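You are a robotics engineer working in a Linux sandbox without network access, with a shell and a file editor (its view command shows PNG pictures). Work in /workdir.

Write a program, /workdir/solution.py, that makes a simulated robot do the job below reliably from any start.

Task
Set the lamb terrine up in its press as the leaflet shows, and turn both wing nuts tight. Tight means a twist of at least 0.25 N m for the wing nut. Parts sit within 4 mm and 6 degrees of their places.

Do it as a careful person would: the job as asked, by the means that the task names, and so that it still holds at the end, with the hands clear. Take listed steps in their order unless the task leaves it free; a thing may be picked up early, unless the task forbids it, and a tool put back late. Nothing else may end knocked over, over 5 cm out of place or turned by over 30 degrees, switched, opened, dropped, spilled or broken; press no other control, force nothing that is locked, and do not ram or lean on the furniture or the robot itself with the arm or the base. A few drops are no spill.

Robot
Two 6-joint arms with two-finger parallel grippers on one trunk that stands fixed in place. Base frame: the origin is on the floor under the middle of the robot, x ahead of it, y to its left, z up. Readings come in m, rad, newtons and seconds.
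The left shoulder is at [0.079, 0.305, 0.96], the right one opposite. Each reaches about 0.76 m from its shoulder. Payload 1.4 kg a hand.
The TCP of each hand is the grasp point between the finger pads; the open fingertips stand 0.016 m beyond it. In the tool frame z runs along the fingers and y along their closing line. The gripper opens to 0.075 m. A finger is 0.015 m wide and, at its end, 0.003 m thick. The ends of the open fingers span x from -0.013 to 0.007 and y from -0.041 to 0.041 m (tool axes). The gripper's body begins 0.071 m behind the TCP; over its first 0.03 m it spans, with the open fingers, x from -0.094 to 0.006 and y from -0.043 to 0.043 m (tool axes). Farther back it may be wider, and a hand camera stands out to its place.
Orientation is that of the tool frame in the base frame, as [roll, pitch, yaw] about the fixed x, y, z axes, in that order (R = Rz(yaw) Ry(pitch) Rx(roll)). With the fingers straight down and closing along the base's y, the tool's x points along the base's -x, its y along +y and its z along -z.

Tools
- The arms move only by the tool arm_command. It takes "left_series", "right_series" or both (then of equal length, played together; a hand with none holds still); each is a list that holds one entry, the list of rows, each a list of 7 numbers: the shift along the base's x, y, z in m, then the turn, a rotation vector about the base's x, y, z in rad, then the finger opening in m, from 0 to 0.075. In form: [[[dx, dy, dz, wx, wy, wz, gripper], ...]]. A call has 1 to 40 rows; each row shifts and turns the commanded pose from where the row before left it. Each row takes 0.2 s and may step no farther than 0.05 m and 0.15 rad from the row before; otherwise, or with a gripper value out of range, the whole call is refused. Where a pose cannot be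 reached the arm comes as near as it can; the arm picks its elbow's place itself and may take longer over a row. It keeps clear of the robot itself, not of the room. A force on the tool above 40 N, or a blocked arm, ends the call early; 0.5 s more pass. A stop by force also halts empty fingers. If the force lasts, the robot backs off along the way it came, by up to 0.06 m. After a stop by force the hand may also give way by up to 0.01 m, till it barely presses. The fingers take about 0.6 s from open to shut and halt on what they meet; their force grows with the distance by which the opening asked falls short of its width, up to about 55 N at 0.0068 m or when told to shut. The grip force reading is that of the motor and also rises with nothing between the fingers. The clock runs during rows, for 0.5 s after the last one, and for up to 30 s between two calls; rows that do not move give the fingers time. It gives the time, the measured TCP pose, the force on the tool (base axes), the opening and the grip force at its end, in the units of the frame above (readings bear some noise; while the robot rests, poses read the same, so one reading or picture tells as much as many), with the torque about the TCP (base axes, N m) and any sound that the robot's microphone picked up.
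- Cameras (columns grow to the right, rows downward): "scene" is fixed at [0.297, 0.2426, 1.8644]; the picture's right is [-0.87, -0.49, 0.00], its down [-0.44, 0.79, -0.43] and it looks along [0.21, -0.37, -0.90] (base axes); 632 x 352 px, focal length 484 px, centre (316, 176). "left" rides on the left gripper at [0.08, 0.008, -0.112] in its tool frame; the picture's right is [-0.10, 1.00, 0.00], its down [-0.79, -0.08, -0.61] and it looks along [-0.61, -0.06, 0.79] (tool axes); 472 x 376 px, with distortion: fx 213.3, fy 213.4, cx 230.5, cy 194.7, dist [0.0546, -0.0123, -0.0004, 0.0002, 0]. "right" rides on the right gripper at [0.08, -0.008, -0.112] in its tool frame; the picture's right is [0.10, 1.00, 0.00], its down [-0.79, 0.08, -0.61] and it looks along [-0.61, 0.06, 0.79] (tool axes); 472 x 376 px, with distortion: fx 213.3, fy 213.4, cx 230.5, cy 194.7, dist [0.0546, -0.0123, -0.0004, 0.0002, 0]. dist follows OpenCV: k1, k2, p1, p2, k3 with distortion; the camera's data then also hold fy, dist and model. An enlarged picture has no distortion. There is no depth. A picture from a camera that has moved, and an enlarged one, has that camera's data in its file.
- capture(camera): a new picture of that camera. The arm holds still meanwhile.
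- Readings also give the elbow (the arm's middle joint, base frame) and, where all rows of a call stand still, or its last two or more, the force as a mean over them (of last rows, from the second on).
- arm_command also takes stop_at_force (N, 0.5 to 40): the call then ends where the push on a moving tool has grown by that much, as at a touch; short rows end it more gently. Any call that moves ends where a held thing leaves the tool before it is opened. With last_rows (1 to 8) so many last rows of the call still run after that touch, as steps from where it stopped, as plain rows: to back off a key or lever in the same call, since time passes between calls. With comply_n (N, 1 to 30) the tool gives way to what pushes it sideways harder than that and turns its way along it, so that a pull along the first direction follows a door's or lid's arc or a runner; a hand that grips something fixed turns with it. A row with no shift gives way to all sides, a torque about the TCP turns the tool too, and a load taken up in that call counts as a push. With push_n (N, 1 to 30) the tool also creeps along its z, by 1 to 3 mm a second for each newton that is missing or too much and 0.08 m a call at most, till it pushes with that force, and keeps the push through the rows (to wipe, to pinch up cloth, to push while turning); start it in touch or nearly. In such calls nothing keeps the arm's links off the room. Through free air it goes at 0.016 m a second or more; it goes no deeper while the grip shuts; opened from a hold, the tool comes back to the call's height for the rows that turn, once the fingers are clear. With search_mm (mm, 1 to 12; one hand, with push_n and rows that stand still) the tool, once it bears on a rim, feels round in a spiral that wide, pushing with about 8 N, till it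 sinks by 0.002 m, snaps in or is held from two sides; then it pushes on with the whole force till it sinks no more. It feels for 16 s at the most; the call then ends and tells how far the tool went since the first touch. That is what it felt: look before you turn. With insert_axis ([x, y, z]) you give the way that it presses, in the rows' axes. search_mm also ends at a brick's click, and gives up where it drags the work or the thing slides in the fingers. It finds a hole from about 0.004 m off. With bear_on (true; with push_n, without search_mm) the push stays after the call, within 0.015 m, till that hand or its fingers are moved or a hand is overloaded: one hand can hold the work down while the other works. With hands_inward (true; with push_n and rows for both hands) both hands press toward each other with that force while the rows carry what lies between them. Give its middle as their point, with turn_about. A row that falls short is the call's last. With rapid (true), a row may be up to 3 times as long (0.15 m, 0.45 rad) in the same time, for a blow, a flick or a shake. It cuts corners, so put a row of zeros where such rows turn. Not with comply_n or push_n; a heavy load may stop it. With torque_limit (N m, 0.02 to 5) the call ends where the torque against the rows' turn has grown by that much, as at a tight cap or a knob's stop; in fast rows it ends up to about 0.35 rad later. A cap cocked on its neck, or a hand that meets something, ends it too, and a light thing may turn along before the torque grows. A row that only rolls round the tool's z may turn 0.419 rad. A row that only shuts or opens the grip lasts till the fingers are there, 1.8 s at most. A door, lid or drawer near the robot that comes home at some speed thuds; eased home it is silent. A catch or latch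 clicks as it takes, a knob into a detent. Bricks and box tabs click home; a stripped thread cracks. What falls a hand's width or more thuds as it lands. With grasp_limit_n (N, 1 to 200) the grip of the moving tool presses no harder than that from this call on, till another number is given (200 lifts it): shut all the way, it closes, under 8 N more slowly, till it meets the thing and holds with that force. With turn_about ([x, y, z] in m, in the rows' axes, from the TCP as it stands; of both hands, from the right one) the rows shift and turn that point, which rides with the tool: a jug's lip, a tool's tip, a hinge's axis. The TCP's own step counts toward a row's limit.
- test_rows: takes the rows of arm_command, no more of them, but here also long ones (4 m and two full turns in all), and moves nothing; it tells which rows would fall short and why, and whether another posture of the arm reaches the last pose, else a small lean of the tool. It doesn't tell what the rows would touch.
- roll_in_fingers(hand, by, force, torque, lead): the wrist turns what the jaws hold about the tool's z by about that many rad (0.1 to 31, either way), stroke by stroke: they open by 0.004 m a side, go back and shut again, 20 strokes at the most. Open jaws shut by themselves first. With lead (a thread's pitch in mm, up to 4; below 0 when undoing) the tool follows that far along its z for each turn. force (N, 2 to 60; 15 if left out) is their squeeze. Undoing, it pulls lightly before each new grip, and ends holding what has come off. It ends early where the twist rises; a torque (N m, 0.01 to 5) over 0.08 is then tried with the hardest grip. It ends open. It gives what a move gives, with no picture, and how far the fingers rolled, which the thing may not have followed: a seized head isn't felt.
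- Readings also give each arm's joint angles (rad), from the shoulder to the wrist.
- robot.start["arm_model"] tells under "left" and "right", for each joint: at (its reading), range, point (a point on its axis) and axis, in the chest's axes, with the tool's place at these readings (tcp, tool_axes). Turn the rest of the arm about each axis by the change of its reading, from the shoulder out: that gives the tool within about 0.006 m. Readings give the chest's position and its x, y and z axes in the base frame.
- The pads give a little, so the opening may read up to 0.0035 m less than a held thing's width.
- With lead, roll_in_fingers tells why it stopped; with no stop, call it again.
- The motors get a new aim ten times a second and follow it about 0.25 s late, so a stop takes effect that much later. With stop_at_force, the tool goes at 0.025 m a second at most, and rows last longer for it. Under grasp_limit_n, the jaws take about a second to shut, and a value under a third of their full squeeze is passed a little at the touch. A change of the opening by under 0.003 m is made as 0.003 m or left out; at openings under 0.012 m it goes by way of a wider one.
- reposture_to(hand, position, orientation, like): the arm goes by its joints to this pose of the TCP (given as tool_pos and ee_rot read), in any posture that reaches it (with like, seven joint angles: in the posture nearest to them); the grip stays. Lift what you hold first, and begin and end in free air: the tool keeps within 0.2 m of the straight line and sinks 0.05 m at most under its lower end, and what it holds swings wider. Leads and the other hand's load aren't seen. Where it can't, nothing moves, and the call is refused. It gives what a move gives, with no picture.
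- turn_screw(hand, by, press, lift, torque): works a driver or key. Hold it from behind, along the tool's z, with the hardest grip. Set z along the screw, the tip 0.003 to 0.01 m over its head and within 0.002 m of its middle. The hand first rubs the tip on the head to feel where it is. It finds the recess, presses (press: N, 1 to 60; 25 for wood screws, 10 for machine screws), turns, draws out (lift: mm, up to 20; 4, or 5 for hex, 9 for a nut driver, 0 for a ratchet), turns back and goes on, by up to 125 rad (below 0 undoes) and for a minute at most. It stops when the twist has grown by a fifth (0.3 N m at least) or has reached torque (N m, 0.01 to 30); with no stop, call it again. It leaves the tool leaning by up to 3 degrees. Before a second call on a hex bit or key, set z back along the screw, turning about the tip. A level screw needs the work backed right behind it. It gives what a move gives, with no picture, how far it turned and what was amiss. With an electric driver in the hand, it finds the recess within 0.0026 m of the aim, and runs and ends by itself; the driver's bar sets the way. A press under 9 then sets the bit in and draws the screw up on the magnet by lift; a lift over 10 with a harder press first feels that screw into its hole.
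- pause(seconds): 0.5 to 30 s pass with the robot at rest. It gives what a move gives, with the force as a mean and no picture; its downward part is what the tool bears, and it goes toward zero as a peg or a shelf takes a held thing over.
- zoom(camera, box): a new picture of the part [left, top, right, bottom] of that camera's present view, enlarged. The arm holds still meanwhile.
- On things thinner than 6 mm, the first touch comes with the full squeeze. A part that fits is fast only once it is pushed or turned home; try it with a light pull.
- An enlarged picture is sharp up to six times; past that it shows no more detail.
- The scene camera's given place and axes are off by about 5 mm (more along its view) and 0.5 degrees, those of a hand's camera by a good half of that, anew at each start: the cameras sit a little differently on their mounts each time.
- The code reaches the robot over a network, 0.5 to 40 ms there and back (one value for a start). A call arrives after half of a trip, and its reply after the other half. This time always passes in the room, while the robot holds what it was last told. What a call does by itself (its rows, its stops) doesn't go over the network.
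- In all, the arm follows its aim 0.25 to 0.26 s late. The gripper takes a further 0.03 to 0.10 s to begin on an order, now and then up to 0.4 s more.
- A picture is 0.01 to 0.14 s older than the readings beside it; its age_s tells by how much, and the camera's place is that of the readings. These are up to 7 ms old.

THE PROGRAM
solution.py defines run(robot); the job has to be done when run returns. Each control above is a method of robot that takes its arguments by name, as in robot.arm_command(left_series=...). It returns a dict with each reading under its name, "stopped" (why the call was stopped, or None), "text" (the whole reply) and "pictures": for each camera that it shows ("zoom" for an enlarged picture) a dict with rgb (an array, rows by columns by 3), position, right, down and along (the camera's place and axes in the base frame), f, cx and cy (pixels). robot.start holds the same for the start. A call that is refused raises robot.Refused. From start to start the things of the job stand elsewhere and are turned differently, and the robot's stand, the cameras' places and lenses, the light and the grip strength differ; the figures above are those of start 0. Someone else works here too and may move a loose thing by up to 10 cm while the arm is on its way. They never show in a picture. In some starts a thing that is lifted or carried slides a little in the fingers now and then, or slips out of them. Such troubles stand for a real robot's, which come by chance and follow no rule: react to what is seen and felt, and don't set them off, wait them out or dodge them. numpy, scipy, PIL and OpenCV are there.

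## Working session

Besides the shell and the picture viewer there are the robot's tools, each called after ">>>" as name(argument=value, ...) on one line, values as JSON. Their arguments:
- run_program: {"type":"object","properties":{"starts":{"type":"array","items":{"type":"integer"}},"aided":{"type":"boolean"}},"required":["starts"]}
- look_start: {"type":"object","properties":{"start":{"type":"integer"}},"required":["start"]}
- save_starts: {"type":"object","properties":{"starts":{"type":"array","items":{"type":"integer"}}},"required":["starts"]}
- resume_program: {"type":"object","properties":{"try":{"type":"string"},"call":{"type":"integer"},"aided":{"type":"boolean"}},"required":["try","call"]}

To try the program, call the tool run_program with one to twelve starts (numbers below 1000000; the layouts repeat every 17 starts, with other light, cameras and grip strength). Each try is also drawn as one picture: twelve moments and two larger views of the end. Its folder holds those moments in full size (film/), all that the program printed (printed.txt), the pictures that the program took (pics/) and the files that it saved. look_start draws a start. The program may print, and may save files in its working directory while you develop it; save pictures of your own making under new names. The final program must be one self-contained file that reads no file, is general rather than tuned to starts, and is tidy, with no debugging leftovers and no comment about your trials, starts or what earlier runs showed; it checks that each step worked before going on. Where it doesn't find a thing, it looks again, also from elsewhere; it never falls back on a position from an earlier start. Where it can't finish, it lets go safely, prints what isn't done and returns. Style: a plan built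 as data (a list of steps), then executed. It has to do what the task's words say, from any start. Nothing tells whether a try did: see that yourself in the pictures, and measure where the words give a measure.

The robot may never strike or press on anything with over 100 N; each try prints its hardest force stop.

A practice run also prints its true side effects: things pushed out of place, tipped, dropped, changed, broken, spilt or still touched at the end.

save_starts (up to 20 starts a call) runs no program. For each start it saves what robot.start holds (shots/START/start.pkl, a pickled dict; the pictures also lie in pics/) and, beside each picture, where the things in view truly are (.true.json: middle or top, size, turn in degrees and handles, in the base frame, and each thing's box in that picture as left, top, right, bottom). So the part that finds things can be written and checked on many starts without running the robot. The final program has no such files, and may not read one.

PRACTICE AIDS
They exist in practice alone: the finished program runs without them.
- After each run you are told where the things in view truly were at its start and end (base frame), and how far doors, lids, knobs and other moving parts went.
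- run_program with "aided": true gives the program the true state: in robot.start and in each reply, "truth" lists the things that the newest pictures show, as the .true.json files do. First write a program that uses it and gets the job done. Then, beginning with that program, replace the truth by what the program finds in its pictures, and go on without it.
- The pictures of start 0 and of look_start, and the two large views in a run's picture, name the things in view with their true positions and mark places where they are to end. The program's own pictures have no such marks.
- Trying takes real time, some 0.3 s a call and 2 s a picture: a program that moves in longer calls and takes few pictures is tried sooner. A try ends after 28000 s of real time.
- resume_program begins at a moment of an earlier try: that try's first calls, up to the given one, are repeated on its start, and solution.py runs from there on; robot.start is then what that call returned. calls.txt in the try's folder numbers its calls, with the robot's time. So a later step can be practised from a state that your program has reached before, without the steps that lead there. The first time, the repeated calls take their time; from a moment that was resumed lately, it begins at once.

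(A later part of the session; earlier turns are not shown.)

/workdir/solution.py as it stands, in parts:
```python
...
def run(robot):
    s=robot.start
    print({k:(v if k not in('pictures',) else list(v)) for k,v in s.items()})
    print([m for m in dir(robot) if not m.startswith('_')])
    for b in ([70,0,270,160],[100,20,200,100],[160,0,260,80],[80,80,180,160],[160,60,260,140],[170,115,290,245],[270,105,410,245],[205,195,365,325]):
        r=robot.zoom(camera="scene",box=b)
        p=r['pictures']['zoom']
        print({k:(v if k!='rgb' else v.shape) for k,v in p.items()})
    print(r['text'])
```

View /workdir/runs/001_start0/pics/001_zoom.png

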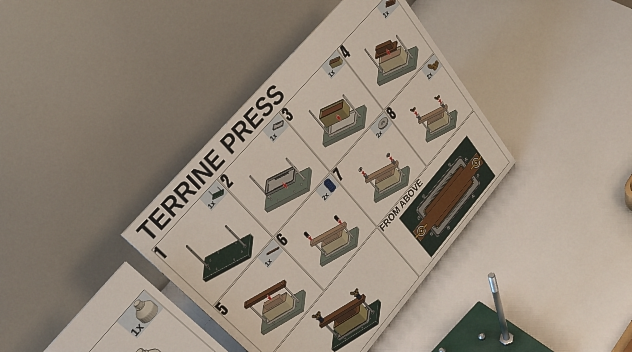

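View /workdir/runs/001_start0/pics/006_zoom.png

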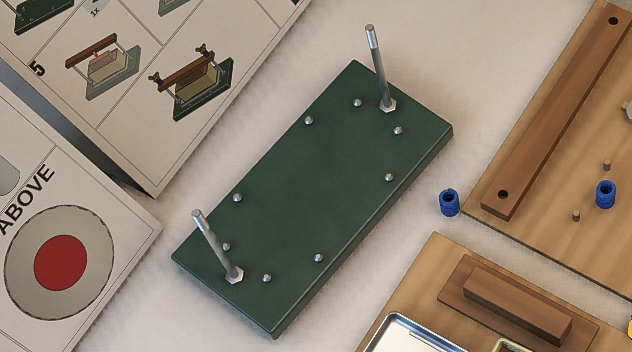

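View /workdir/runs/001_start0/pics/007_zoom.png

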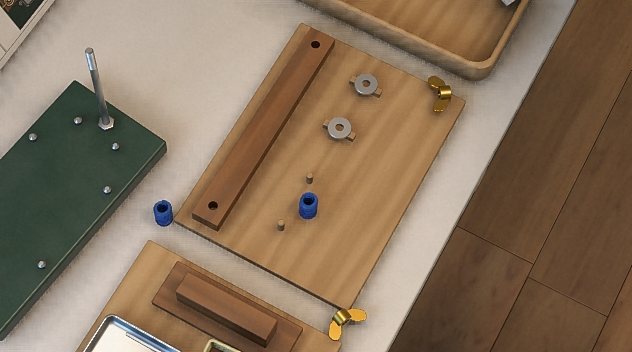

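View /workdir/runs/001_start0/pics/008_zoom.png

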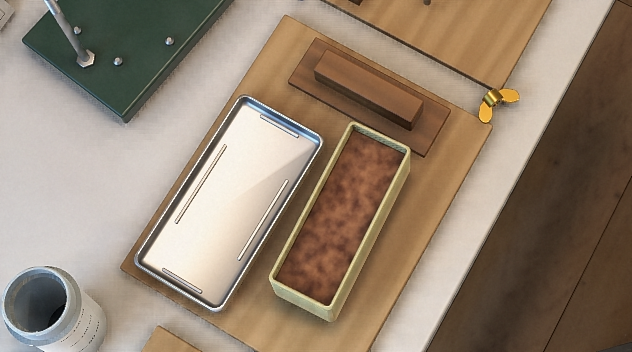

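View /workdir/runs/001_start0/film.png

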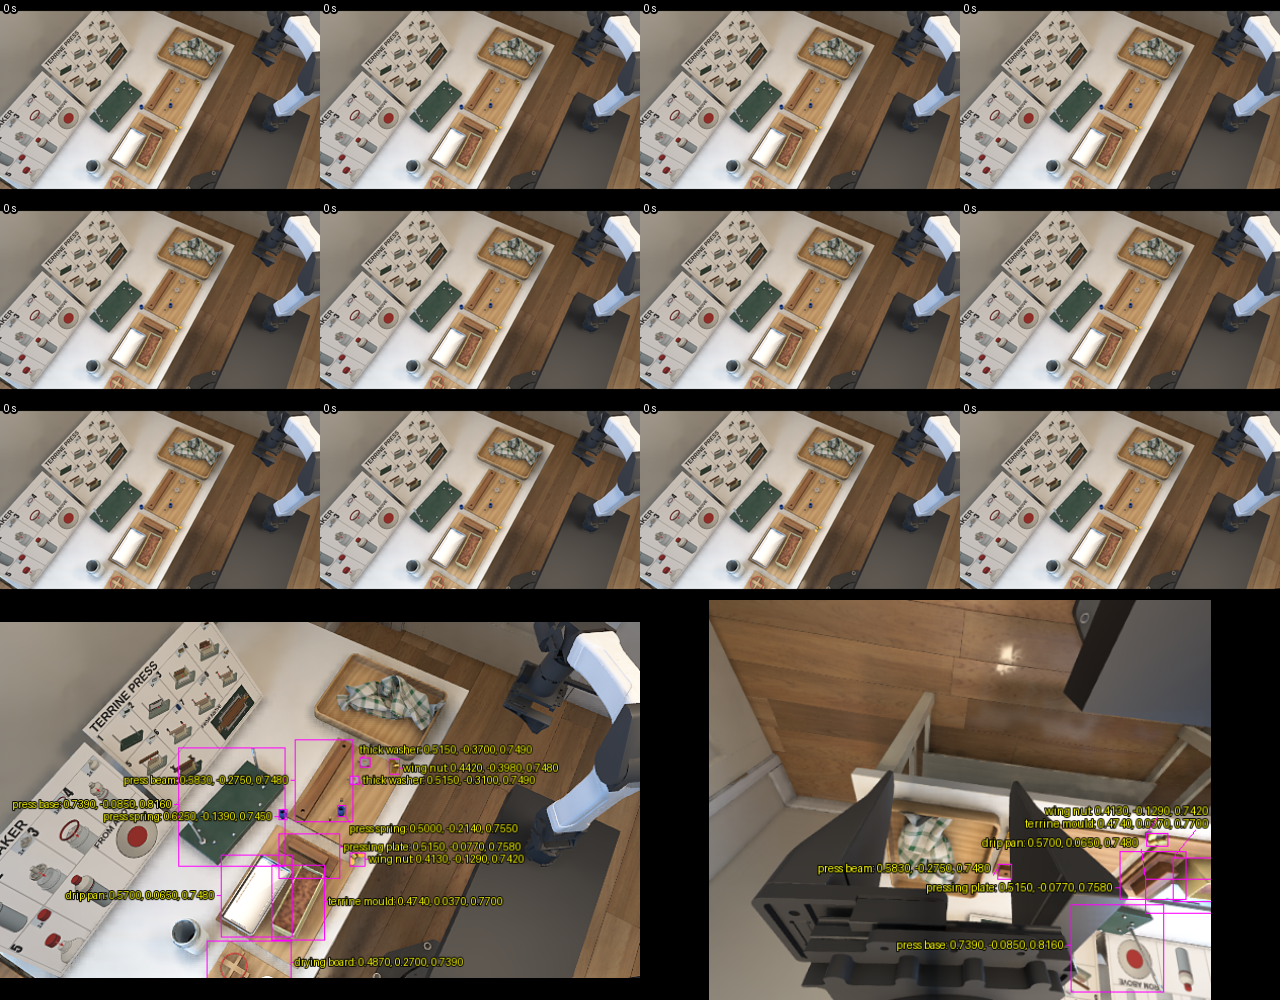

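```bash
cd /workdir; cat > /tmp/a.py <<'E'
import json,pickle,numpy as np,cv2
N=['press base','drip pan','terrine mould','pressing plate','press beam','press spring','thick washer','wing nut']
ims=[]
for s in range(17):
    d=pickle.load(open(f'shots/{s}/start.pkl','rb'))
    T=json.load(open(f'shots/{s}/pics/000_scene.true.json'))['things']
    p=d['pictures']['scene']
    print('==',s,'cam',p['position'],p['along'],p['f'],p['rgb'].shape,'L',d['left_tool_pos'],'R',d['right_tool_pos'],d['chest position'])
    for n in N:
        for t in T:
            if t['name']==n: print('  ',n,t['centre'],t['size'],t['yaw'],t['tilt'],t['foot_top_z'], '' if 'box' in t else 'NOBOX')
    print('   others',[t['name'] for t in T if t['name'] not in N])
    im=p['rgb'][...,::-1].copy();cv2.putText(im,str(s),(5,25),0,1,(0,255,255),2);ims.append(im)
ims.append(ims[0]*0)
for k in range(3):
    cv2.imwrite(f'/tmp/m{k}.png',np.vstack([np.hstack(ims[k*6+2*i:k*6+2*i+2]) for i in range(3)]))
E
python3 /tmp/a.py
```

```text
== 0 cam [0.297  0.2426 1.8644] [ 0.2101 -0.373  -0.9037] 483.6 (352, 632, 3) L [0.3066, 0.383, 0.9776] R [0.1925, -0.523, 0.9815] [-0.0001, -0.0, 0.9601]
   press base [0.739, -0.085, 0.816] [0.26, 0.125, 0.172] -97.0 0 [0.73, 0.902] 
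   drip pan [0.57, 0.065, 0.748] [0.175, 0.089, 0.016] -90.0 0 [0.74, 0.756] 
   terrine mould [0.474, 0.037, 0.77] [0.15, 0.058, 0.06] 93.0 0 [0.74, 0.8] 
   pressing plate [0.515, -0.077, 0.758] [0.142, 0.05, 0.036] 0.0 0 [0.74, 0.776] 
   press beam [0.583, -0.275, 0.748] [0.25, 0.03, 0.016] -90.0 0 [0.74, 0.756] 
   press spring [0.625, -0.139, 0.745] [0.019, 0.018, 0.03] -56.0 0 [0.73, 0.76] 
   press spring [0.5, -0.214, 0.755] [0.019, 0.018, 0.03] -15.0 0 [0.74, 0.77] 
   thick washer [0.515, -0.31, 0.749] [0.025, 0.024, 0.003] 90.0 0 [0.748, 0.751] 
   thick washer [0.515, -0.37, 0.749] [0.025, 0.024, 0.003] 90.0 0 [0.748, 0.751] 
   wing nut [0.413, -0.129, 0.742] [0.043, 0.016, 0.02] -114.0 90 [0.734, 0.75] 
   wing nut [0.442, -0.398, 0.748] [0.043, 0.016, 0.02] 125.0 90 [0.74, 0.756] 
   others ['spout cap', 'goat cheese round', 'mixing wheel', 'shaker lid', 'drying board']
== 1 cam [0.283  0.025  1.8657] [ 0.1158 -0.1222 -0.9857] 326.0 (352, 632, 3) L [0.3038, 0.3929, 0.9541] R [0.3643, -0.2961, 0.9563] [0.0001, -0.0001, 0.9601]
   press base [0.621, -0.027, 0.816] [0.26, 0.125, 0.172] -89.0 0 [0.73, 0.902] 
   drip pan [0.464, 0.121, 0.748] [0.175, 0.089, 0.016] -89.0 0 [0.74, 0.756] 
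   terrine mould [0.349, 0.123, 0.77] [0.15, 0.058, 0.06] -89.0 0 [0.74, 0.8] 
   pressing plate [0.412, -0.022, 0.758] [0.142, 0.05, 0.036] 1.0 0 [0.74, 0.776] 
   press beam [0.48, -0.223, 0.748] [0.25, 0.03, 0.016] -91.0 0 [0.74, 0.756] 
   press spring [0.423, -0.171, 0.755] [0.019, 0.018, 0.03] -92.0 0 [0.74, 0.77] NOBOX
   press spring [0.505, -0.002, 0.755] [0.019, 0.018, 0.03] 96.0 0 [0.74, 0.77] NOBOX
   thick washer [0.411, -0.256, 0.749] [0.025, 0.024, 0.003] 89.0 0 [0.748, 0.751] 
   thick washer [0.41, -0.316, 0.749] [0.025, 0.024, 0.003] 89.0 0 [0.748, 0.751] NOBOX
   wing nut [0.359, -0.216, 0.748] [0.043, 0.016, 0.02] -142.0 90 [0.74, 0.756] 
   wing nut [0.399, -0.354, 0.748] [0.043, 0.016, 0.02] 10.0 90 [0.74, 0.756] 
   others ['spout cap', 'shaker lid', 'press parts board', 'mixing wheel', 'drying board']
== 2 cam [ 0.2533 -0.1583  1.8314] [ 0.1426  0.0675 -0.9875] 408.2 (352, 632, 3) L [0.2991, 0.3977, 0.9546] R [0.3458, -0.3284, 0.9577] [-0.0, -0.0, 0.9598]
   press base [0.625, -0.158, 0.816] [0.26, 0.125, 0.172] -93.0 0 [0.73, 0.902] 
   drip pan [0.47, 0.165, 0.748] [0.175, 0.089, 0.016] -90.0 0 [0.74, 0.756] 
   terrine mould [0.355, 0.17, 0.77] [0.15, 0.058, 0.06] -90.0 0 [0.74, 0.8] 
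   pressing plate [0.415, 0.024, 0.758] [0.142, 0.05, 0.036] 0.0 0 [0.74, 0.776] 
   press beam [0.483, -0.175, 0.748] [0.25, 0.03, 0.016] -90.0 0 [0.74, 0.756] 
   press spring [0.401, -0.02, 0.745] [0.019, 0.018, 0.03] -56.0 62 [0.728, 0.762] 
   press spring [0.415, -0.145, 0.755] [0.019, 0.018, 0.03] 90.0 0 [0.74, 0.77] 
   thick washer [0.415, -0.21, 0.749] [0.025, 0.024, 0.003] 90.0 0 [0.748, 0.751] 
   thick washer [0.415, -0.27, 0.749] [0.025, 0.024, 0.003] 90.0 0 [0.748, 0.751] 
   wing nut [0.307, -0.17, 0.739] [0.043, 0.016, 0.02] 10.0 87 [0.724, 0.755] 
   wing nut [0.372, -0.185, 0.748] [0.043, 0.016, 0.02] -55.0 90 [0.74, 0.756] 
   others ['spout cap', 'mixing wheel', 'shaker lid', 'drying board', 'sealing ring']
== 3 cam [ 0.2692 -0.0338  1.8103] [ 0.1642  0.0179 -0.9863] 362.8 (352, 632, 3) L [0.2657, 0.0611, 0.982] R [0.3562, -0.1719, 0.9562] [0.0001, 0.0, 0.96]
   press base [0.571, -0.006, 0.816] [0.26, 0.125, 0.172] -86.0 0 [0.73, 0.902] 
   drip pan [0.414, 0.216, 0.748] [0.175, 0.089, 0.016] -91.0 0 [0.74, 0.756] 
   terrine mould [0.299, 0.223, 0.77] [0.15, 0.058, 0.06] -91.0 0 [0.74, 0.8] 
   pressing plate [0.356, 0.075, 0.758] [0.142, 0.05, 0.036] -1.0 0 [0.74, 0.776] 
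   press beam [0.433, -0.125, 0.748] [0.25, 0.03, 0.016] -90.0 0 [0.74, 0.756] 
   press spring [0.46, 0.086, 0.755] [0.019, 0.018, 0.03] -121.0 0 [0.74, 0.77] 
   press spring [0.349, -0.064, 0.755] [0.019, 0.018, 0.03] 33.0 0 [0.74, 0.77] NOBOX
   thick washer [0.365, -0.16, 0.749] [0.025, 0.024, 0.003] 90.0 0 [0.748, 0.751] 
   thick washer [0.365, -0.22, 0.749] [0.025, 0.024, 0.003] 90.0 0 [0.748, 0.751] 
   wing nut [0.244, 0.002, 0.74] [0.043, 0.016, 0.02] 90.0 0 [0.73, 0.75] NOBOX
   wing nut [0.315, -0.008, 0.748] [0.043, 0.016, 0.02] -50.0 90 [0.74, 0.756] 
   others ['press parts board', 'mould board', 'wooden tray', 'tea towel', 'mixing wheel']
== 4 cam [-0.0241 -1.176   1.5252] [ 0.4441  0.728  -0.5223] 483.6 (352, 632, 3) L [0.2719, -0.0173, 0.9583] R [0.2911, -0.3203, 1.0309] [-0.0, 0.0001, 0.9601]
   press base [0.639, -0.208, 0.816] [0.26, 0.125, 0.172] 90.0 0 [0.73, 0.902] 
   drip pan [0.469, 0.065, 0.748] [0.175, 0.089, 0.016] -91.0 0 [0.74, 0.756] 
   terrine mould [0.355, 0.072, 0.77] [0.15, 0.058, 0.06] -91.0 0 [0.74, 0.8] 
   pressing plate [0.412, -0.076, 0.758] [0.142, 0.05, 0.036] -1.0 0 [0.74, 0.776] 
   press beam [0.483, -0.275, 0.748] [0.25, 0.03, 0.016] -90.0 0 [0.74, 0.756] 
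   press spring [0.399, -0.142, 0.755] [0.019, 0.018, 0.03] 119.0 0 [0.74, 0.77] 
   press spring [0.443, -0.215, 0.755] [0.019, 0.018, 0.03] -40.0 0 [0.74, 0.77] 
   thick washer [0.415, -0.31, 0.749] [0.025, 0.024, 0.003] 90.0 0 [0.748, 0.751] 
   thick washer [0.415, -0.37, 0.749] [0.025, 0.024, 0.003] 90.0 0 [0.748, 0.751] 
   wing nut [0.309, -0.278, 0.739] [0.043, 0.016, 0.02] 76.0 87 [0.724, 0.754] 
   wing nut [0.354, -0.404, 0.748] [0.043, 0.016, 0.02] 137.0 90 [0.74, 0.756] 
   others ['mould board', 'mixing wheel', 'press parts board', 'sealing ring', 'drying board']
== 5 cam [ 0.0785 -0.1838  1.7816] [ 0.2908  0.1287 -0.9481] 483.6 (352, 632, 3) L [0.2715, -0.0129, 0.959] R [0.271, -0.2862, 0.9574] [-0.0, 0.0001, 0.9599]
   press base [0.568, -0.168, 0.816] [0.26, 0.125, 0.172] -90.0 0 [0.73, 0.902] 
   drip pan [0.416, 0.165, 0.748] [0.175, 0.089, 0.016] -89.0 0 [0.74, 0.756] 
   terrine mould [0.278, 0.162, 0.77] [0.15, 0.058, 0.06] 88.0 0 [0.74, 0.8] 
   pressing plate [0.362, 0.022, 0.758] [0.142, 0.05, 0.036] 1.0 0 [0.74, 0.776] 
   press beam [0.448, -0.177, 0.748] [0.25, 0.03, 0.016] -90.0 0 [0.74, 0.756] 
   press spring [0.39, -0.058, 0.755] [0.019, 0.018, 0.03] 63.0 0 [0.74, 0.77] 
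   press spring [0.504, -0.009, 0.745] [0.019, 0.018, 0.03] -79.0 0 [0.73, 0.76] NOBOX
   thick washer [0.38, -0.212, 0.749] [0.025, 0.024, 0.003] 90.0 0 [0.748, 0.751] 
   thick washer [0.38, -0.272, 0.749] [0.025, 0.024, 0.003] 90.0 0 [0.748, 0.751] 
   wing nut [0.277, -0.027, 0.74] [0.043, 0.016, 0.02] 21.0 0 [0.73, 0.75] 
   wing nut [0.267, -0.287, 0.739] [0.043, 0.016, 0.02] -18.0 91 [0.724, 0.753] 
   others ['mould board', 'press parts board', 'tea towel', 'wooden tray', 'mixing wheel']
== 6 cam [0.2392 0.1363 1.8088] [ 0.2482 -0.2201 -0.9434] 356.7 (352, 632, 3) L [0.2882, 0.423, 0.9991] R [0.3308, -0.2144, 0.9562] [-0.0001, -0.0, 0.96]
   press base [0.742, -0.032, 0.816] [0.26, 0.125, 0.172] -93.0 0 [0.73, 0.902] 
   drip pan [0.582, 0.169, 0.748] [0.175, 0.089, 0.016] -90.0 0 [0.74, 0.756] 
   terrine mould [0.467, 0.174, 0.77] [0.15, 0.058, 0.06] -90.0 0 [0.74, 0.8] 
   pressing plate [0.527, 0.027, 0.758] [0.142, 0.05, 0.036] 0.0 0 [0.74, 0.776] 
   press beam [0.594, -0.169, 0.748] [0.25, 0.03, 0.016] -85.0 0 [0.74, 0.756] 
   press spring [0.54, -0.135, 0.755] [0.019, 0.018, 0.03] -16.0 0 [0.74, 0.77] 
   press spring [0.628, -0.065, 0.745] [0.019, 0.018, 0.03] -86.0 0 [0.73, 0.76] 
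   thick washer [0.529, -0.209, 0.749] [0.025, 0.024, 0.003] 95.0 0 [0.748, 0.751] 
   thick washer [0.534, -0.269, 0.749] [0.025, 0.024, 0.003] 95.0 0 [0.748, 0.751] 
   wing nut [0.488, -0.158, 0.748] [0.043, 0.016, 0.02] 93.0 90 [0.74, 0.756] 
   wing nut [0.418, -0.201, 0.739] [0.043, 0.016, 0.02] -167.0 92 [0.724, 0.753] 
   others ['spout cap', 'press parts board', 'mixing wheel', 'shaker lid', 'drying board']
== 7 cam [ 0.3518 -0.1474  1.8724] [ 0.0686  0.1548 -0.9856] 395.8 (352, 632, 3) L [0.2714, 0.4517, 0.9556] R [0.2529, -0.4731, 0.9874] [0.0, 0.0002, 0.9601]
   press base [0.684, 0.059, 0.816] [0.26, 0.125, 0.172] -88.0 0 [0.73, 0.902] 
   drip pan [0.52, 0.215, 0.748] [0.175, 0.089, 0.016] -90.0 0 [0.74, 0.756] 
   terrine mould [0.405, 0.22, 0.77] [0.15, 0.058, 0.06] -90.0 0 [0.74, 0.8] 
   pressing plate [0.465, 0.073, 0.758] [0.142, 0.05, 0.036] 0.0 0 [0.74, 0.776] 
   press beam [0.533, -0.125, 0.748] [0.25, 0.03, 0.016] -90.0 0 [0.74, 0.756] 
   press spring [0.582, 0.023, 0.745] [0.019, 0.018, 0.03] 1.0 0 [0.73, 0.76] 
   press spring [0.486, -0.035, 0.755] [0.019, 0.018, 0.03] 49.0 0 [0.74, 0.77] 
   thick washer [0.465, -0.16, 0.749] [0.025, 0.024, 0.003] 90.0 0 [0.748, 0.751] 
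   thick washer [0.465, -0.22, 0.749] [0.025, 0.024, 0.003] 90.0 0 [0.748, 0.751] 
   wing nut [0.578, -0.17, 0.738] [0.043, 0.016, 0.02] 91.0 90 [0.73, 0.746] 
   wing nut [0.393, -0.032, 0.748] [0.043, 0.016, 0.02] -13.0 90 [0.74, 0.756] 
   others ['spout cap', 'mixing wheel', 'drying board', 'shaker lid', 'sealing ring']
== 8 cam [0.2039 0.1762 1.7943] [ 0.2023 -0.2552 -0.9455] 360.7 (352, 632, 3) L [0.3058, 0.135, 0.9562] R [0.2816, -0.1751, 1.0125] [0.0001, -0.0001, 0.9601]
   press base [0.635, 0.047, 0.816] [0.26, 0.125, 0.172] -92.0 0 [0.73, 0.902] 
   drip pan [0.463, 0.206, 0.748] [0.175, 0.089, 0.016] -95.0 0 [0.74, 0.756] 
   terrine mould [0.327, 0.217, 0.77] [0.15, 0.058, 0.06] -98.0 0 [0.74, 0.8] 
   pressing plate [0.397, 0.069, 0.758] [0.142, 0.05, 0.036] -5.0 0 [0.74, 0.776] NOBOX
   press beam [0.483, -0.125, 0.748] [0.25, 0.03, 0.016] -90.0 0 [0.74, 0.756] 
   press spring [0.543, -0.106, 0.739] [0.019, 0.018, 0.03] 87.0 90 [0.726, 0.752] 
   press spring [0.443, -0.072, 0.755] [0.019, 0.018, 0.03] 2.0 0 [0.74, 0.77] 
   thick washer [0.415, -0.16, 0.749] [0.025, 0.024, 0.003] 90.0 0 [0.748, 0.751] 
   thick washer [0.415, -0.22, 0.749] [0.025, 0.024, 0.003] 90.0 0 [0.748, 0.751] 
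   wing nut [0.377, -0.096, 0.748] [0.043, 0.016, 0.02] 86.0 90 [0.74, 0.756] 
   wing nut [0.306, -0.025, 0.739] [0.043, 0.016, 0.02] 81.0 89 [0.724, 0.753] 
   others ['mould board', 'press parts board', 'mixing wheel', 'sealing ring', 'shaker beaker']
== 9 cam [0.3647 0.2436 1.8246] [ 0.1245 -0.2483 -0.9606] 387.7 (352, 632, 3) L [0.2749, 0.4447, 0.9556] R [0.2876, -0.1706, 1.0209] [-0.0001, 0.0, 0.9599]
   press base [0.752, 0.087, 0.816] [0.26, 0.125, 0.172] -91.0 0 [0.73, 0.902] 
   drip pan [0.574, 0.204, 0.748] [0.175, 0.089, 0.016] -91.0 0 [0.74, 0.756] 
   terrine mould [0.434, 0.217, 0.77] [0.15, 0.058, 0.06] 117.0 0 [0.74, 0.8] 
   pressing plate [0.516, 0.064, 0.758] [0.142, 0.05, 0.036] -1.0 0 [0.74, 0.776] 
   press beam [0.583, -0.125, 0.748] [0.25, 0.03, 0.016] -90.0 0 [0.74, 0.756] 
   press spring [0.534, -0.054, 0.755] [0.019, 0.018, 0.03] 46.0 0 [0.74, 0.77] 
   press spring [0.643, -0.051, 0.739] [0.019, 0.018, 0.03] -85.0 90 [0.73, 0.748] 
   thick washer [0.515, -0.16, 0.749] [0.025, 0.024, 0.003] 90.0 0 [0.748, 0.751] 
   thick washer [0.515, -0.22, 0.749] [0.025, 0.024, 0.003] 90.0 0 [0.748, 0.751] 
   wing nut [0.454, -0.163, 0.748] [0.043, 0.016, 0.02] 109.0 90 [0.74, 0.756] 
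   wing nut [0.434, -0.231, 0.748] [0.043, 0.016, 0.02] -103.0 90 [0.74, 0.756] 
   others ['spout cap', 'mixing wheel', 'drying board', 'shaker lid', 'sealing ring']
== 10 cam [0.2629 0.1015 1.8577] [ 0.1309 -0.1727 -0.9762] 343.6 (352, 632, 3) L [0.2906, 0.4159, 0.956] R [0.3017, -0.2542, 0.9568] [-0.0, 0.0, 0.9598]
   press base [0.64, -0.028, 0.816] [0.26, 0.125, 0.172] -92.0 0 [0.73, 0.902] 
   drip pan [0.47, 0.165, 0.748] [0.175, 0.089, 0.016] -90.0 0 [0.74, 0.756] 
   terrine mould [0.355, 0.17, 0.77] [0.15, 0.058, 0.06] -90.0 0 [0.74, 0.8] 
   pressing plate [0.415, 0.023, 0.758] [0.142, 0.05, 0.036] 0.0 0 [0.74, 0.776] 
   press beam [0.485, -0.176, 0.748] [0.25, 0.03, 0.016] -87.0 0 [0.74, 0.756] 
   press spring [0.43, -0.032, 0.745] [0.019, 0.018, 0.03] 9.0 0 [0.73, 0.76] 
   press spring [0.541, -0.039, 0.739] [0.019, 0.018, 0.03] 59.0 90 [0.726, 0.752] 
   thick washer [0.419, -0.214, 0.749] [0.025, 0.024, 0.003] 93.0 0 [0.748, 0.751] 
   thick washer [0.422, -0.274, 0.749] [0.025, 0.024, 0.003] 93.0 0 [0.748, 0.751] 
   wing nut [0.363, -0.036, 0.739] [0.043, 0.016, 0.02] -93.0 92 [0.724, 0.753] 
   wing nut [0.37, -0.165, 0.748] [0.043, 0.016, 0.02] -130.0 90 [0.74, 0.756] 
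   others ['spout cap', 'mixing wheel', 'shaker lid', 'drying board', 'press parts board']
== 11 cam [0.3015 0.2514 1.7852] [ 0.1993 -0.3019 -0.9323] 361.6 (352, 632, 3) L [0.3069, 0.1295, 0.9572] R [0.3025, -0.1407, 1.0053] [-0.0, 0.0001, 0.96]
   press base [0.743, 0.072, 0.816] [0.26, 0.125, 0.172] 86.0 0 [0.73, 0.902] 
   drip pan [0.559, 0.218, 0.748] [0.175, 0.089, 0.016] -89.0 0 [0.74, 0.756] 
   terrine mould [0.412, 0.214, 0.77] [0.15, 0.058, 0.06] 73.0 0 [0.74, 0.8] 
   pressing plate [0.508, 0.075, 0.758] [0.142, 0.05, 0.036] 1.0 0 [0.74, 0.776] 
   press beam [0.577, -0.131, 0.748] [0.25, 0.03, 0.016] -93.0 0 [0.74, 0.756] 
   press spring [0.635, 0.002, 0.745] [0.019, 0.018, 0.03] 81.0 0 [0.73, 0.76] 
   press spring [0.632, 0.031, 0.739] [0.019, 0.018, 0.03] -140.0 90 [0.727, 0.751] 
   thick washer [0.507, -0.163, 0.749] [0.025, 0.024, 0.003] 87.0 0 [0.748, 0.751] 
   thick washer [0.505, -0.223, 0.749] [0.025, 0.024, 0.003] 87.0 0 [0.748, 0.751] 
   wing nut [0.454, -0.035, 0.748] [0.043, 0.016, 0.02] -96.0 90 [0.74, 0.756] 
   wing nut [0.4, -0.026, 0.738] [0.043, 0.016, 0.02] -30.0 90 [0.725, 0.752] NOBOX
   others ['mould board', 'press parts board', 'mixing wheel', 'sealing ring', 'drying board']
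== 12 cam [-0.0933  0.2135  2.1125] [ 0.3596 -0.1529 -0.9205] 483.6 (352, 632, 3) L [0.284, 0.4323, 1.0157] R [0.2973, -0.1518, 1.0086] [0.0, 0.0, 0.96]
   press base [0.582, 0.051, 0.816] [0.26, 0.125, 0.172] 94.0 0 [0.73, 0.902] 
   drip pan [0.42, 0.215, 0.748] [0.175, 0.089, 0.016] -90.0 0 [0.74, 0.756] 
   terrine mould [0.305, 0.22, 0.77] [0.15, 0.058, 0.06] -90.0 0 [0.74, 0.8] 
   pressing plate [0.365, 0.073, 0.758] [0.142, 0.05, 0.036] 0.0 0 [0.74, 0.776] 
   press beam [0.433, -0.125, 0.748] [0.25, 0.03, 0.016] -90.0 0 [0.74, 0.756] 
   press spring [0.422, 0.023, 0.745] [0.019, 0.018, 0.03] 95.0 0 [0.73, 0.76] 
   press spring [0.367, -0.016, 0.755] [0.019, 0.018, 0.03] -99.0 0 [0.74, 0.77] 
   thick washer [0.365, -0.16, 0.749] [0.025, 0.024, 0.003] 90.0 0 [0.748, 0.751] 
   thick washer [0.365, -0.22, 0.749] [0.025, 0.024, 0.003] 90.0 0 [0.748, 0.751] 
   wing nut [0.293, -0.1, 0.748] [0.043, 0.016, 0.02] 151.0 90 [0.74, 0.756] 
   wing nut [0.309, -0.243, 0.748] [0.043, 0.016, 0.02] 124.0 90 [0.74, 0.756] 
   others ['spout cap', 'shaker lid', 'mixing wheel', 'press parts board', 'drying board']
== 13 cam [0.2445 0.2997 1.8124] [ 0.1533 -0.3033 -0.9405] 399.4 (352, 632, 3) L [0.2702, 0.4497, 1.012] R [0.3049, -0.1367, 0.9579] [-0.0001, 0.0, 0.9599]
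   press base [0.63, 0.08, 0.816] [0.26, 0.125, 0.172] 97.0 0 [0.73, 0.902] 
   drip pan [0.464, 0.221, 0.748] [0.175, 0.089, 0.016] -90.0 0 [0.74, 0.756] 
   terrine mould [0.349, 0.226, 0.77] [0.15, 0.058, 0.06] -90.0 0 [0.74, 0.8] 
   pressing plate [0.409, 0.079, 0.758] [0.142, 0.05, 0.036] 0.0 0 [0.74, 0.776] 
   press beam [0.483, -0.125, 0.748] [0.25, 0.03, 0.016] -90.0 0 [0.74, 0.756] 
   press spring [0.512, 0.107, 0.755] [0.019, 0.018, 0.03] -112.0 0 [0.74, 0.77] 
   press spring [0.51, 0.026, 0.744] [0.019, 0.018, 0.03] 44.0 70 [0.728, 0.76] 
   thick washer [0.415, -0.16, 0.749] [0.025, 0.024, 0.003] 90.0 0 [0.748, 0.751] 
   thick washer [0.415, -0.22, 0.749] [0.025, 0.024, 0.003] 90.0 0 [0.748, 0.751] NOBOX
   wing nut [0.527, -0.118, 0.738] [0.043, 0.016, 0.02] 90.0 90 [0.73, 0.746] 
   wing nut [0.367, -0.075, 0.748] [0.043, 0.016, 0.02] -91.0 90 [0.74, 0.756] 
   others ['press parts board', 'spout cap', 'mixing wheel', 'shaker lid', 'drying board']
== 14 cam [ 0.414  -0.2366  1.799 ] [ 0.0974  0.2167 -0.9714] 377.2 (352, 632, 3) L [0.3074, 0.1213, 0.9567] R [0.299, -0.1466, 1.0054] [0.0, -0.0001, 0.96]
   press base [0.684, 0.163, 0.816] [0.26, 0.125, 0.172] -81.0 0 [0.73, 0.902] 
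   drip pan [0.52, 0.215, 0.748] [0.175, 0.089, 0.016] -90.0 0 [0.74, 0.756] 
   terrine mould [0.405, 0.22, 0.77] [0.15, 0.058, 0.06] -90.0 0 [0.74, 0.8] 
   pressing plate [0.465, 0.073, 0.758] [0.142, 0.05, 0.036] 0.0 0 [0.74, 0.776] 
   press beam [0.533, -0.125, 0.748] [0.25, 0.03, 0.016] -90.0 0 [0.74, 0.756] 
   press spring [0.596, -0.042, 0.745] [0.019, 0.018, 0.03] -11.0 0 [0.73, 0.76] 
   press spring [0.467, 0.028, 0.744] [0.019, 0.018, 0.03] 129.0 66 [0.727, 0.761] 
   thick washer [0.465, -0.16, 0.749] [0.025, 0.024, 0.003] 90.0 0 [0.748, 0.751] 
   thick washer [0.465, -0.22, 0.749] [0.025, 0.024, 0.003] 90.0 0 [0.748, 0.751] 
   wing nut [0.426, -0.24, 0.748] [0.043, 0.016, 0.02] -105.0 90 [0.74, 0.756] 
   wing nut [0.385, -0.1, 0.748] [0.043, 0.016, 0.02] 139.0 90 [0.74, 0.756] NOBOX
   others ['mould board', 'press parts board', 'mixing wheel', 'sealing ring', 'drying board']
== 15 cam [ 0.3054 -0.116   1.7832] [ 0.1734 -0.0077 -0.9848] 369.4 (352, 632, 3) L [0.2732, 0.0174, 0.9573] R [0.3166, -0.3139, 0.9774] [0.0, -0.0001, 0.96]
   press base [0.674, -0.13, 0.816] [0.26, 0.125, 0.172] -95.0 0 [0.73, 0.902] 
   drip pan [0.588, 0.095, 0.747] [0.175, 0.089, 0.016] -172.0 6 [0.73, 0.765] 
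   terrine mould [0.411, 0.067, 0.77] [0.15, 0.058, 0.06] -89.0 0 [0.74, 0.8] 
   pressing plate [0.474, -0.079, 0.758] [0.142, 0.05, 0.036] 1.0 0 [0.74, 0.776] 
   press beam [0.533, -0.284, 0.748] [0.25, 0.03, 0.016] -90.0 0 [0.74, 0.756] 
   press spring [0.455, -0.151, 0.755] [0.019, 0.018, 0.03] 3.0 0 [0.74, 0.77] 
   press spring [0.492, -0.231, 0.755] [0.019, 0.018, 0.03] -172.0 0 [0.74, 0.77] 
   thick washer [0.465, -0.319, 0.749] [0.025, 0.024, 0.003] 90.0 0 [0.748, 0.751] 
   thick washer [0.465, -0.379, 0.749] [0.025, 0.024, 0.003] 90.0 0 [0.748, 0.751] 
   wing nut [0.405, -0.272, 0.748] [0.043, 0.016, 0.02] 82.0 90 [0.74, 0.756] 
   wing nut [0.411, -0.386, 0.748] [0.043, 0.016, 0.02] -99.0 90 [0.74, 0.756] NOBOX
   others ['press parts board', 'mould board', 'mixing wheel', 'sealing ring', 'drying board']
== 16 cam [0.142  0.0179 1.7576] [ 0.3457  0.0065 -0.9383] 412.7 (352, 632, 3) L [0.3542, 0.1755, 0.9564] R [0.3017, -0.1425, 1.0075] [0.0, -0.0, 0.9599]
   press base [0.627, 0.118, 0.816] [0.26, 0.125, 0.172] -88.0 0 [0.73, 0.902] 
   drip pan [0.47, 0.265, 0.748] [0.175, 0.089, 0.016] -90.0 0 [0.74, 0.756] 
   terrine mould [0.355, 0.27, 0.77] [0.15, 0.058, 0.06] -90.0 0 [0.74, 0.8] 
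   pressing plate [0.415, 0.123, 0.758] [0.142, 0.05, 0.036] 0.0 0 [0.74, 0.776] 
   press beam [0.297, 0.047, 0.745] [0.25, 0.03, 0.016] 91.0 31 [0.73, 0.759] 
   press spring [0.544, 0.091, 0.739] [0.019, 0.018, 0.03] 75.0 90 [0.73, 0.748] 
   press spring [0.479, 0.034, 0.755] [0.019, 0.018, 0.03] -28.0 0 [0.74, 0.77] 
   thick washer [0.415, -0.11, 0.749] [0.025, 0.024, 0.003] 90.0 0 [0.748, 0.751] 
   thick washer [0.415, -0.17, 0.749] [0.025, 0.024, 0.003] 90.0 0 [0.748, 0.751] NOBOX
   wing nut [0.365, 0.015, 0.748] [0.043, 0.016, 0.02] 13.0 90 [0.74, 0.756] 
   wing nut [0.302, -0.178, 0.738] [0.043, 0.016, 0.02] 7.0 90 [0.724, 0.752] 
   others ['mould board', 'press parts board', 'mixing wheel', 'sealing ring', 'shaker beaker']
```

View /tmp/m0.png

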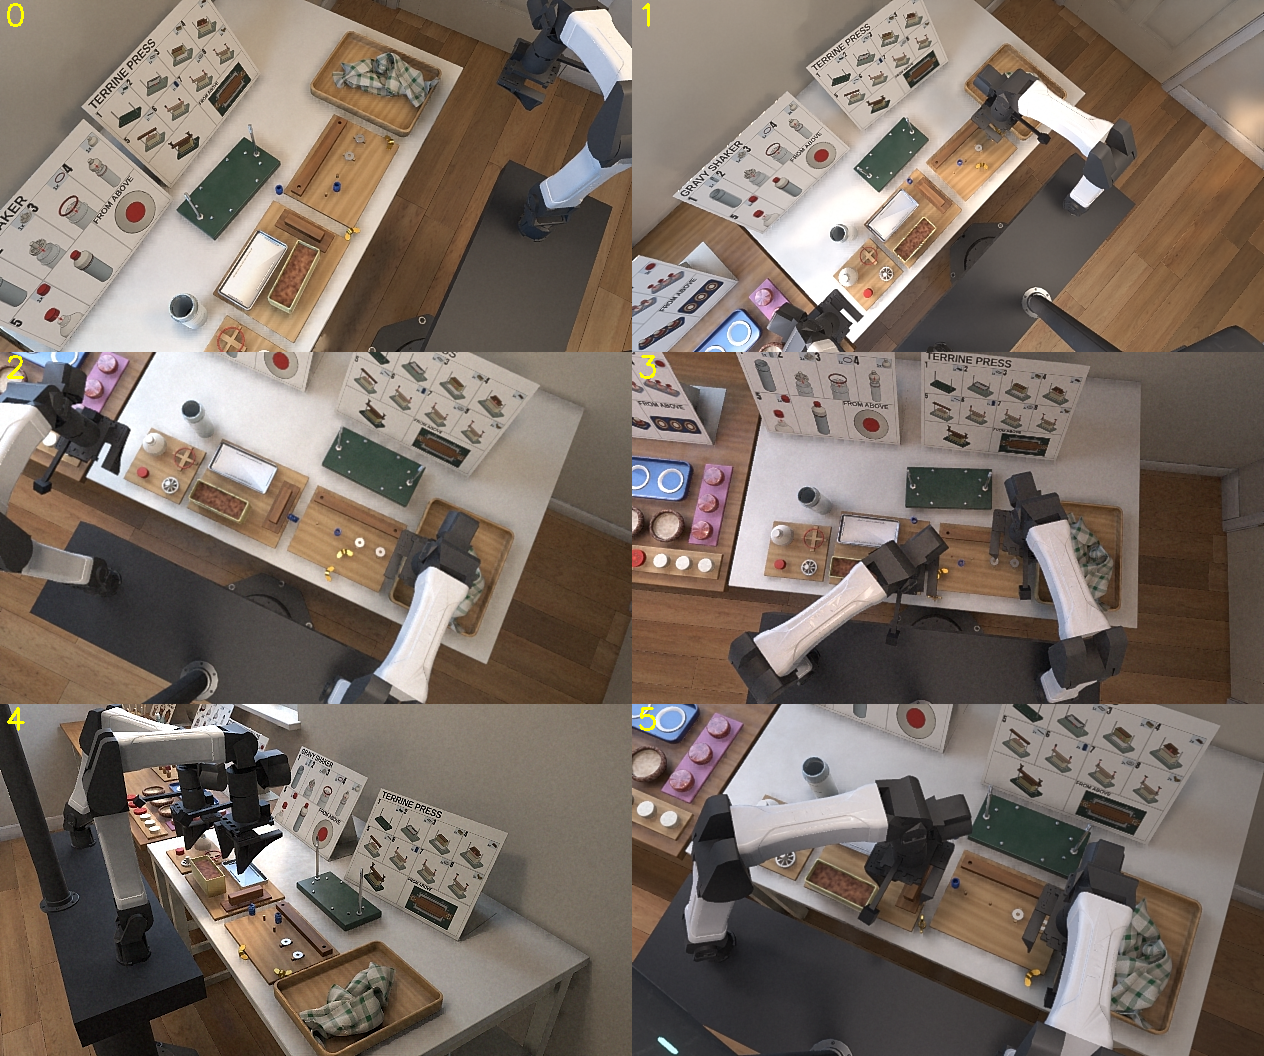

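View /tmp/m1.png

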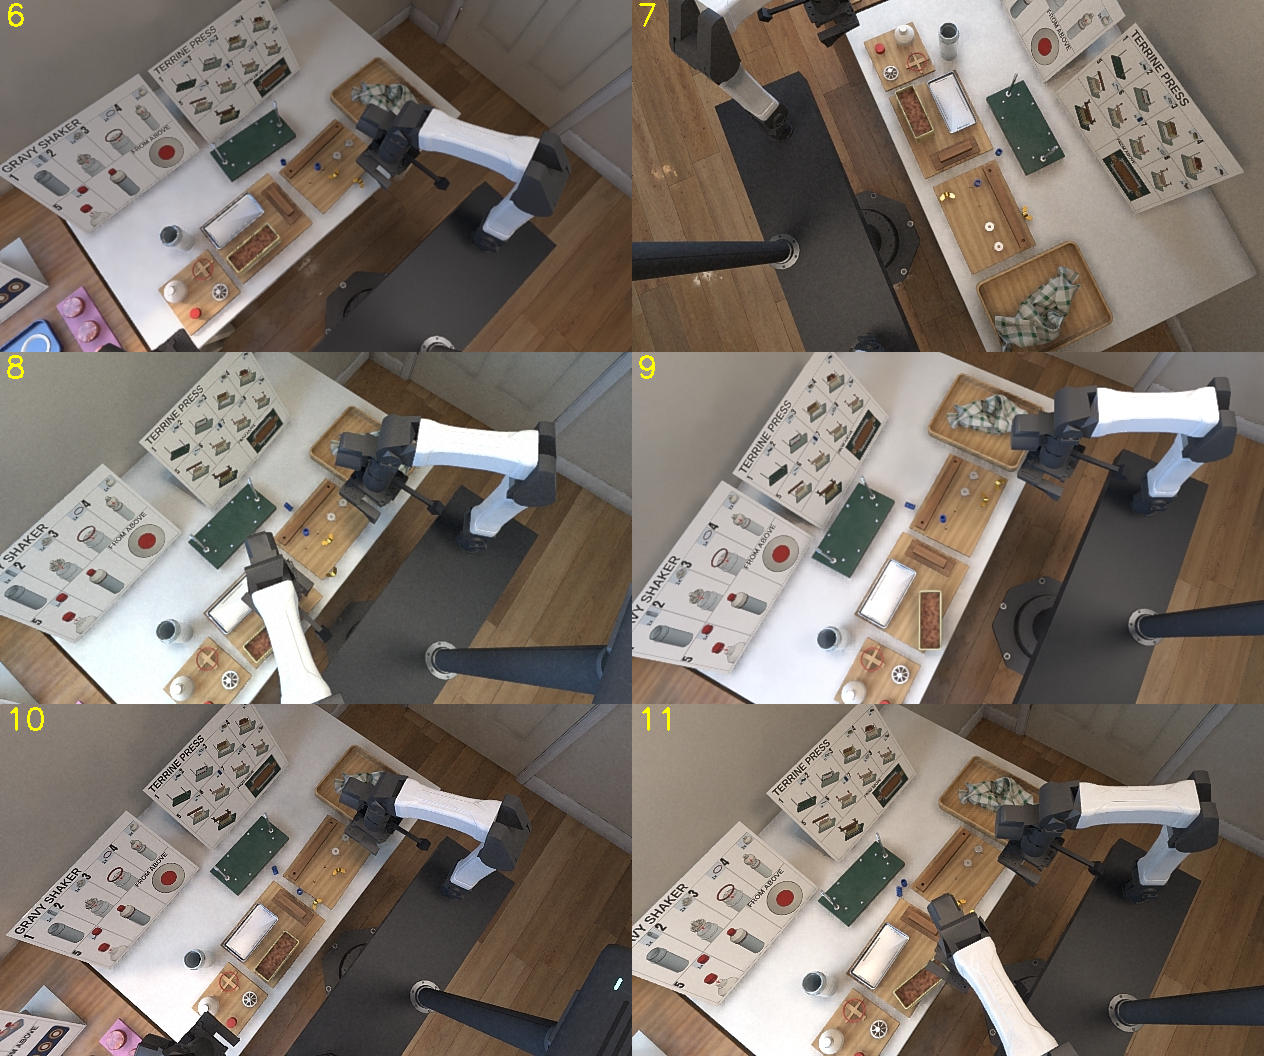

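View /tmp/m2.png

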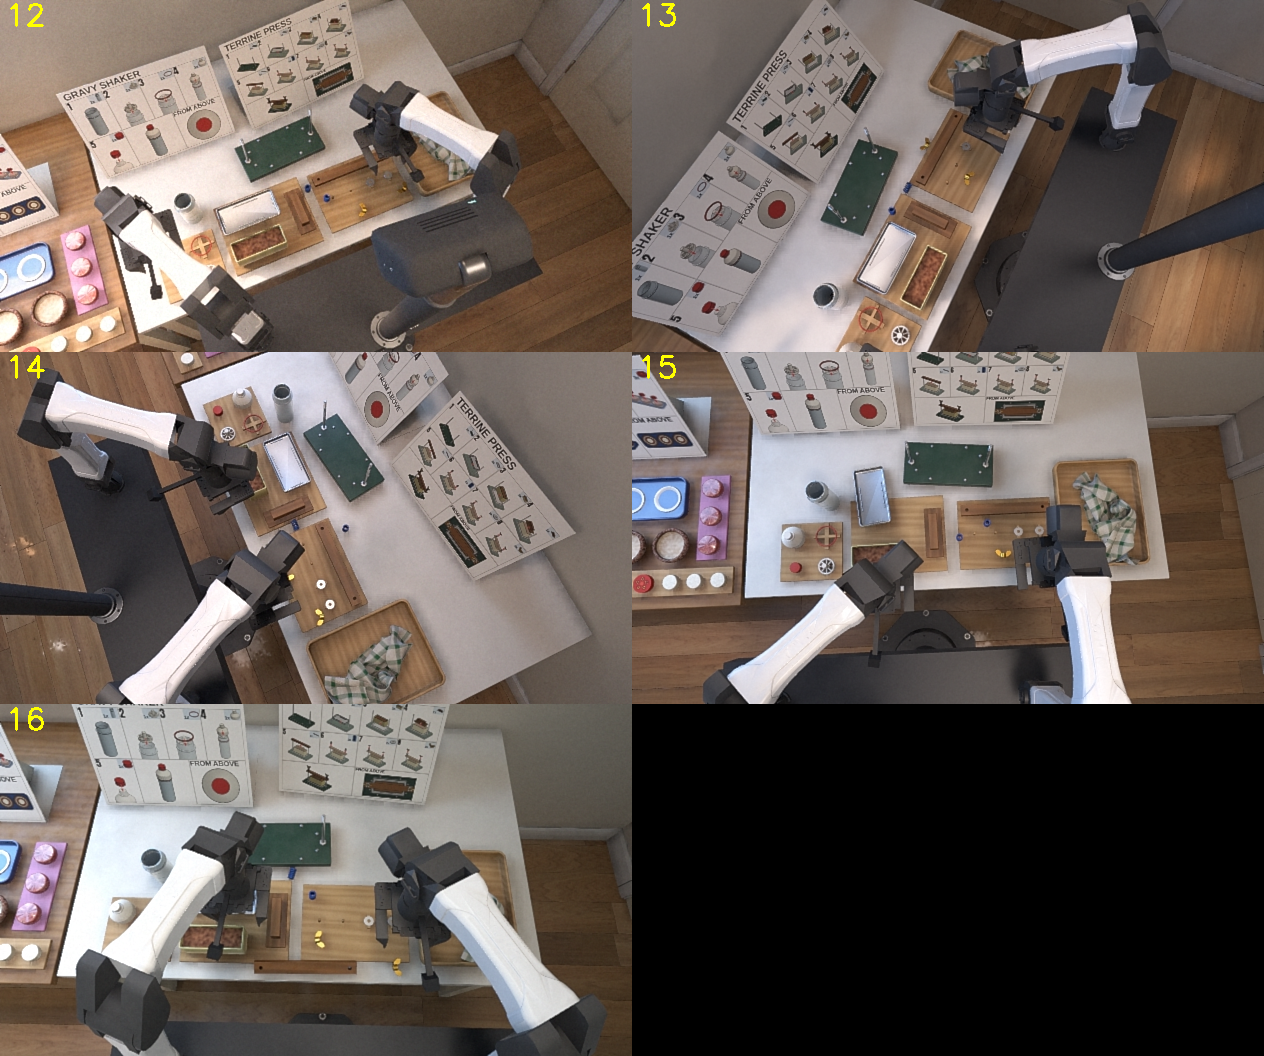

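```bash
cd /workdir; ls; python3 -c "
import cv2,scipy,numpy;print(cv2.__version__,scipy.__version__,numpy.__version__)"; pip list 2>/dev/null; which gcc g++ cc clang
```

```text
pics
runs
shots
solution.py
start0
4.12.0 1.16.1 2.3.5which: no gcc in (/usr/local/sbin:/usr/local/bin:/usr/sbin:/usr/bin:/sbin:/bin)
which: no g++ in (/usr/local/sbin:/usr/local/bin:/usr/sbin:/usr/bin:/sbin:/bin)
which: no cc in (/usr/local/sbin:/usr/local/bin:/usr/sbin:/usr/bin:/sbin:/bin)
which: no clang in (/usr/local/sbin:/usr/local/bin:/usr/sbin:/usr/bin:/sbin:/bin)
```

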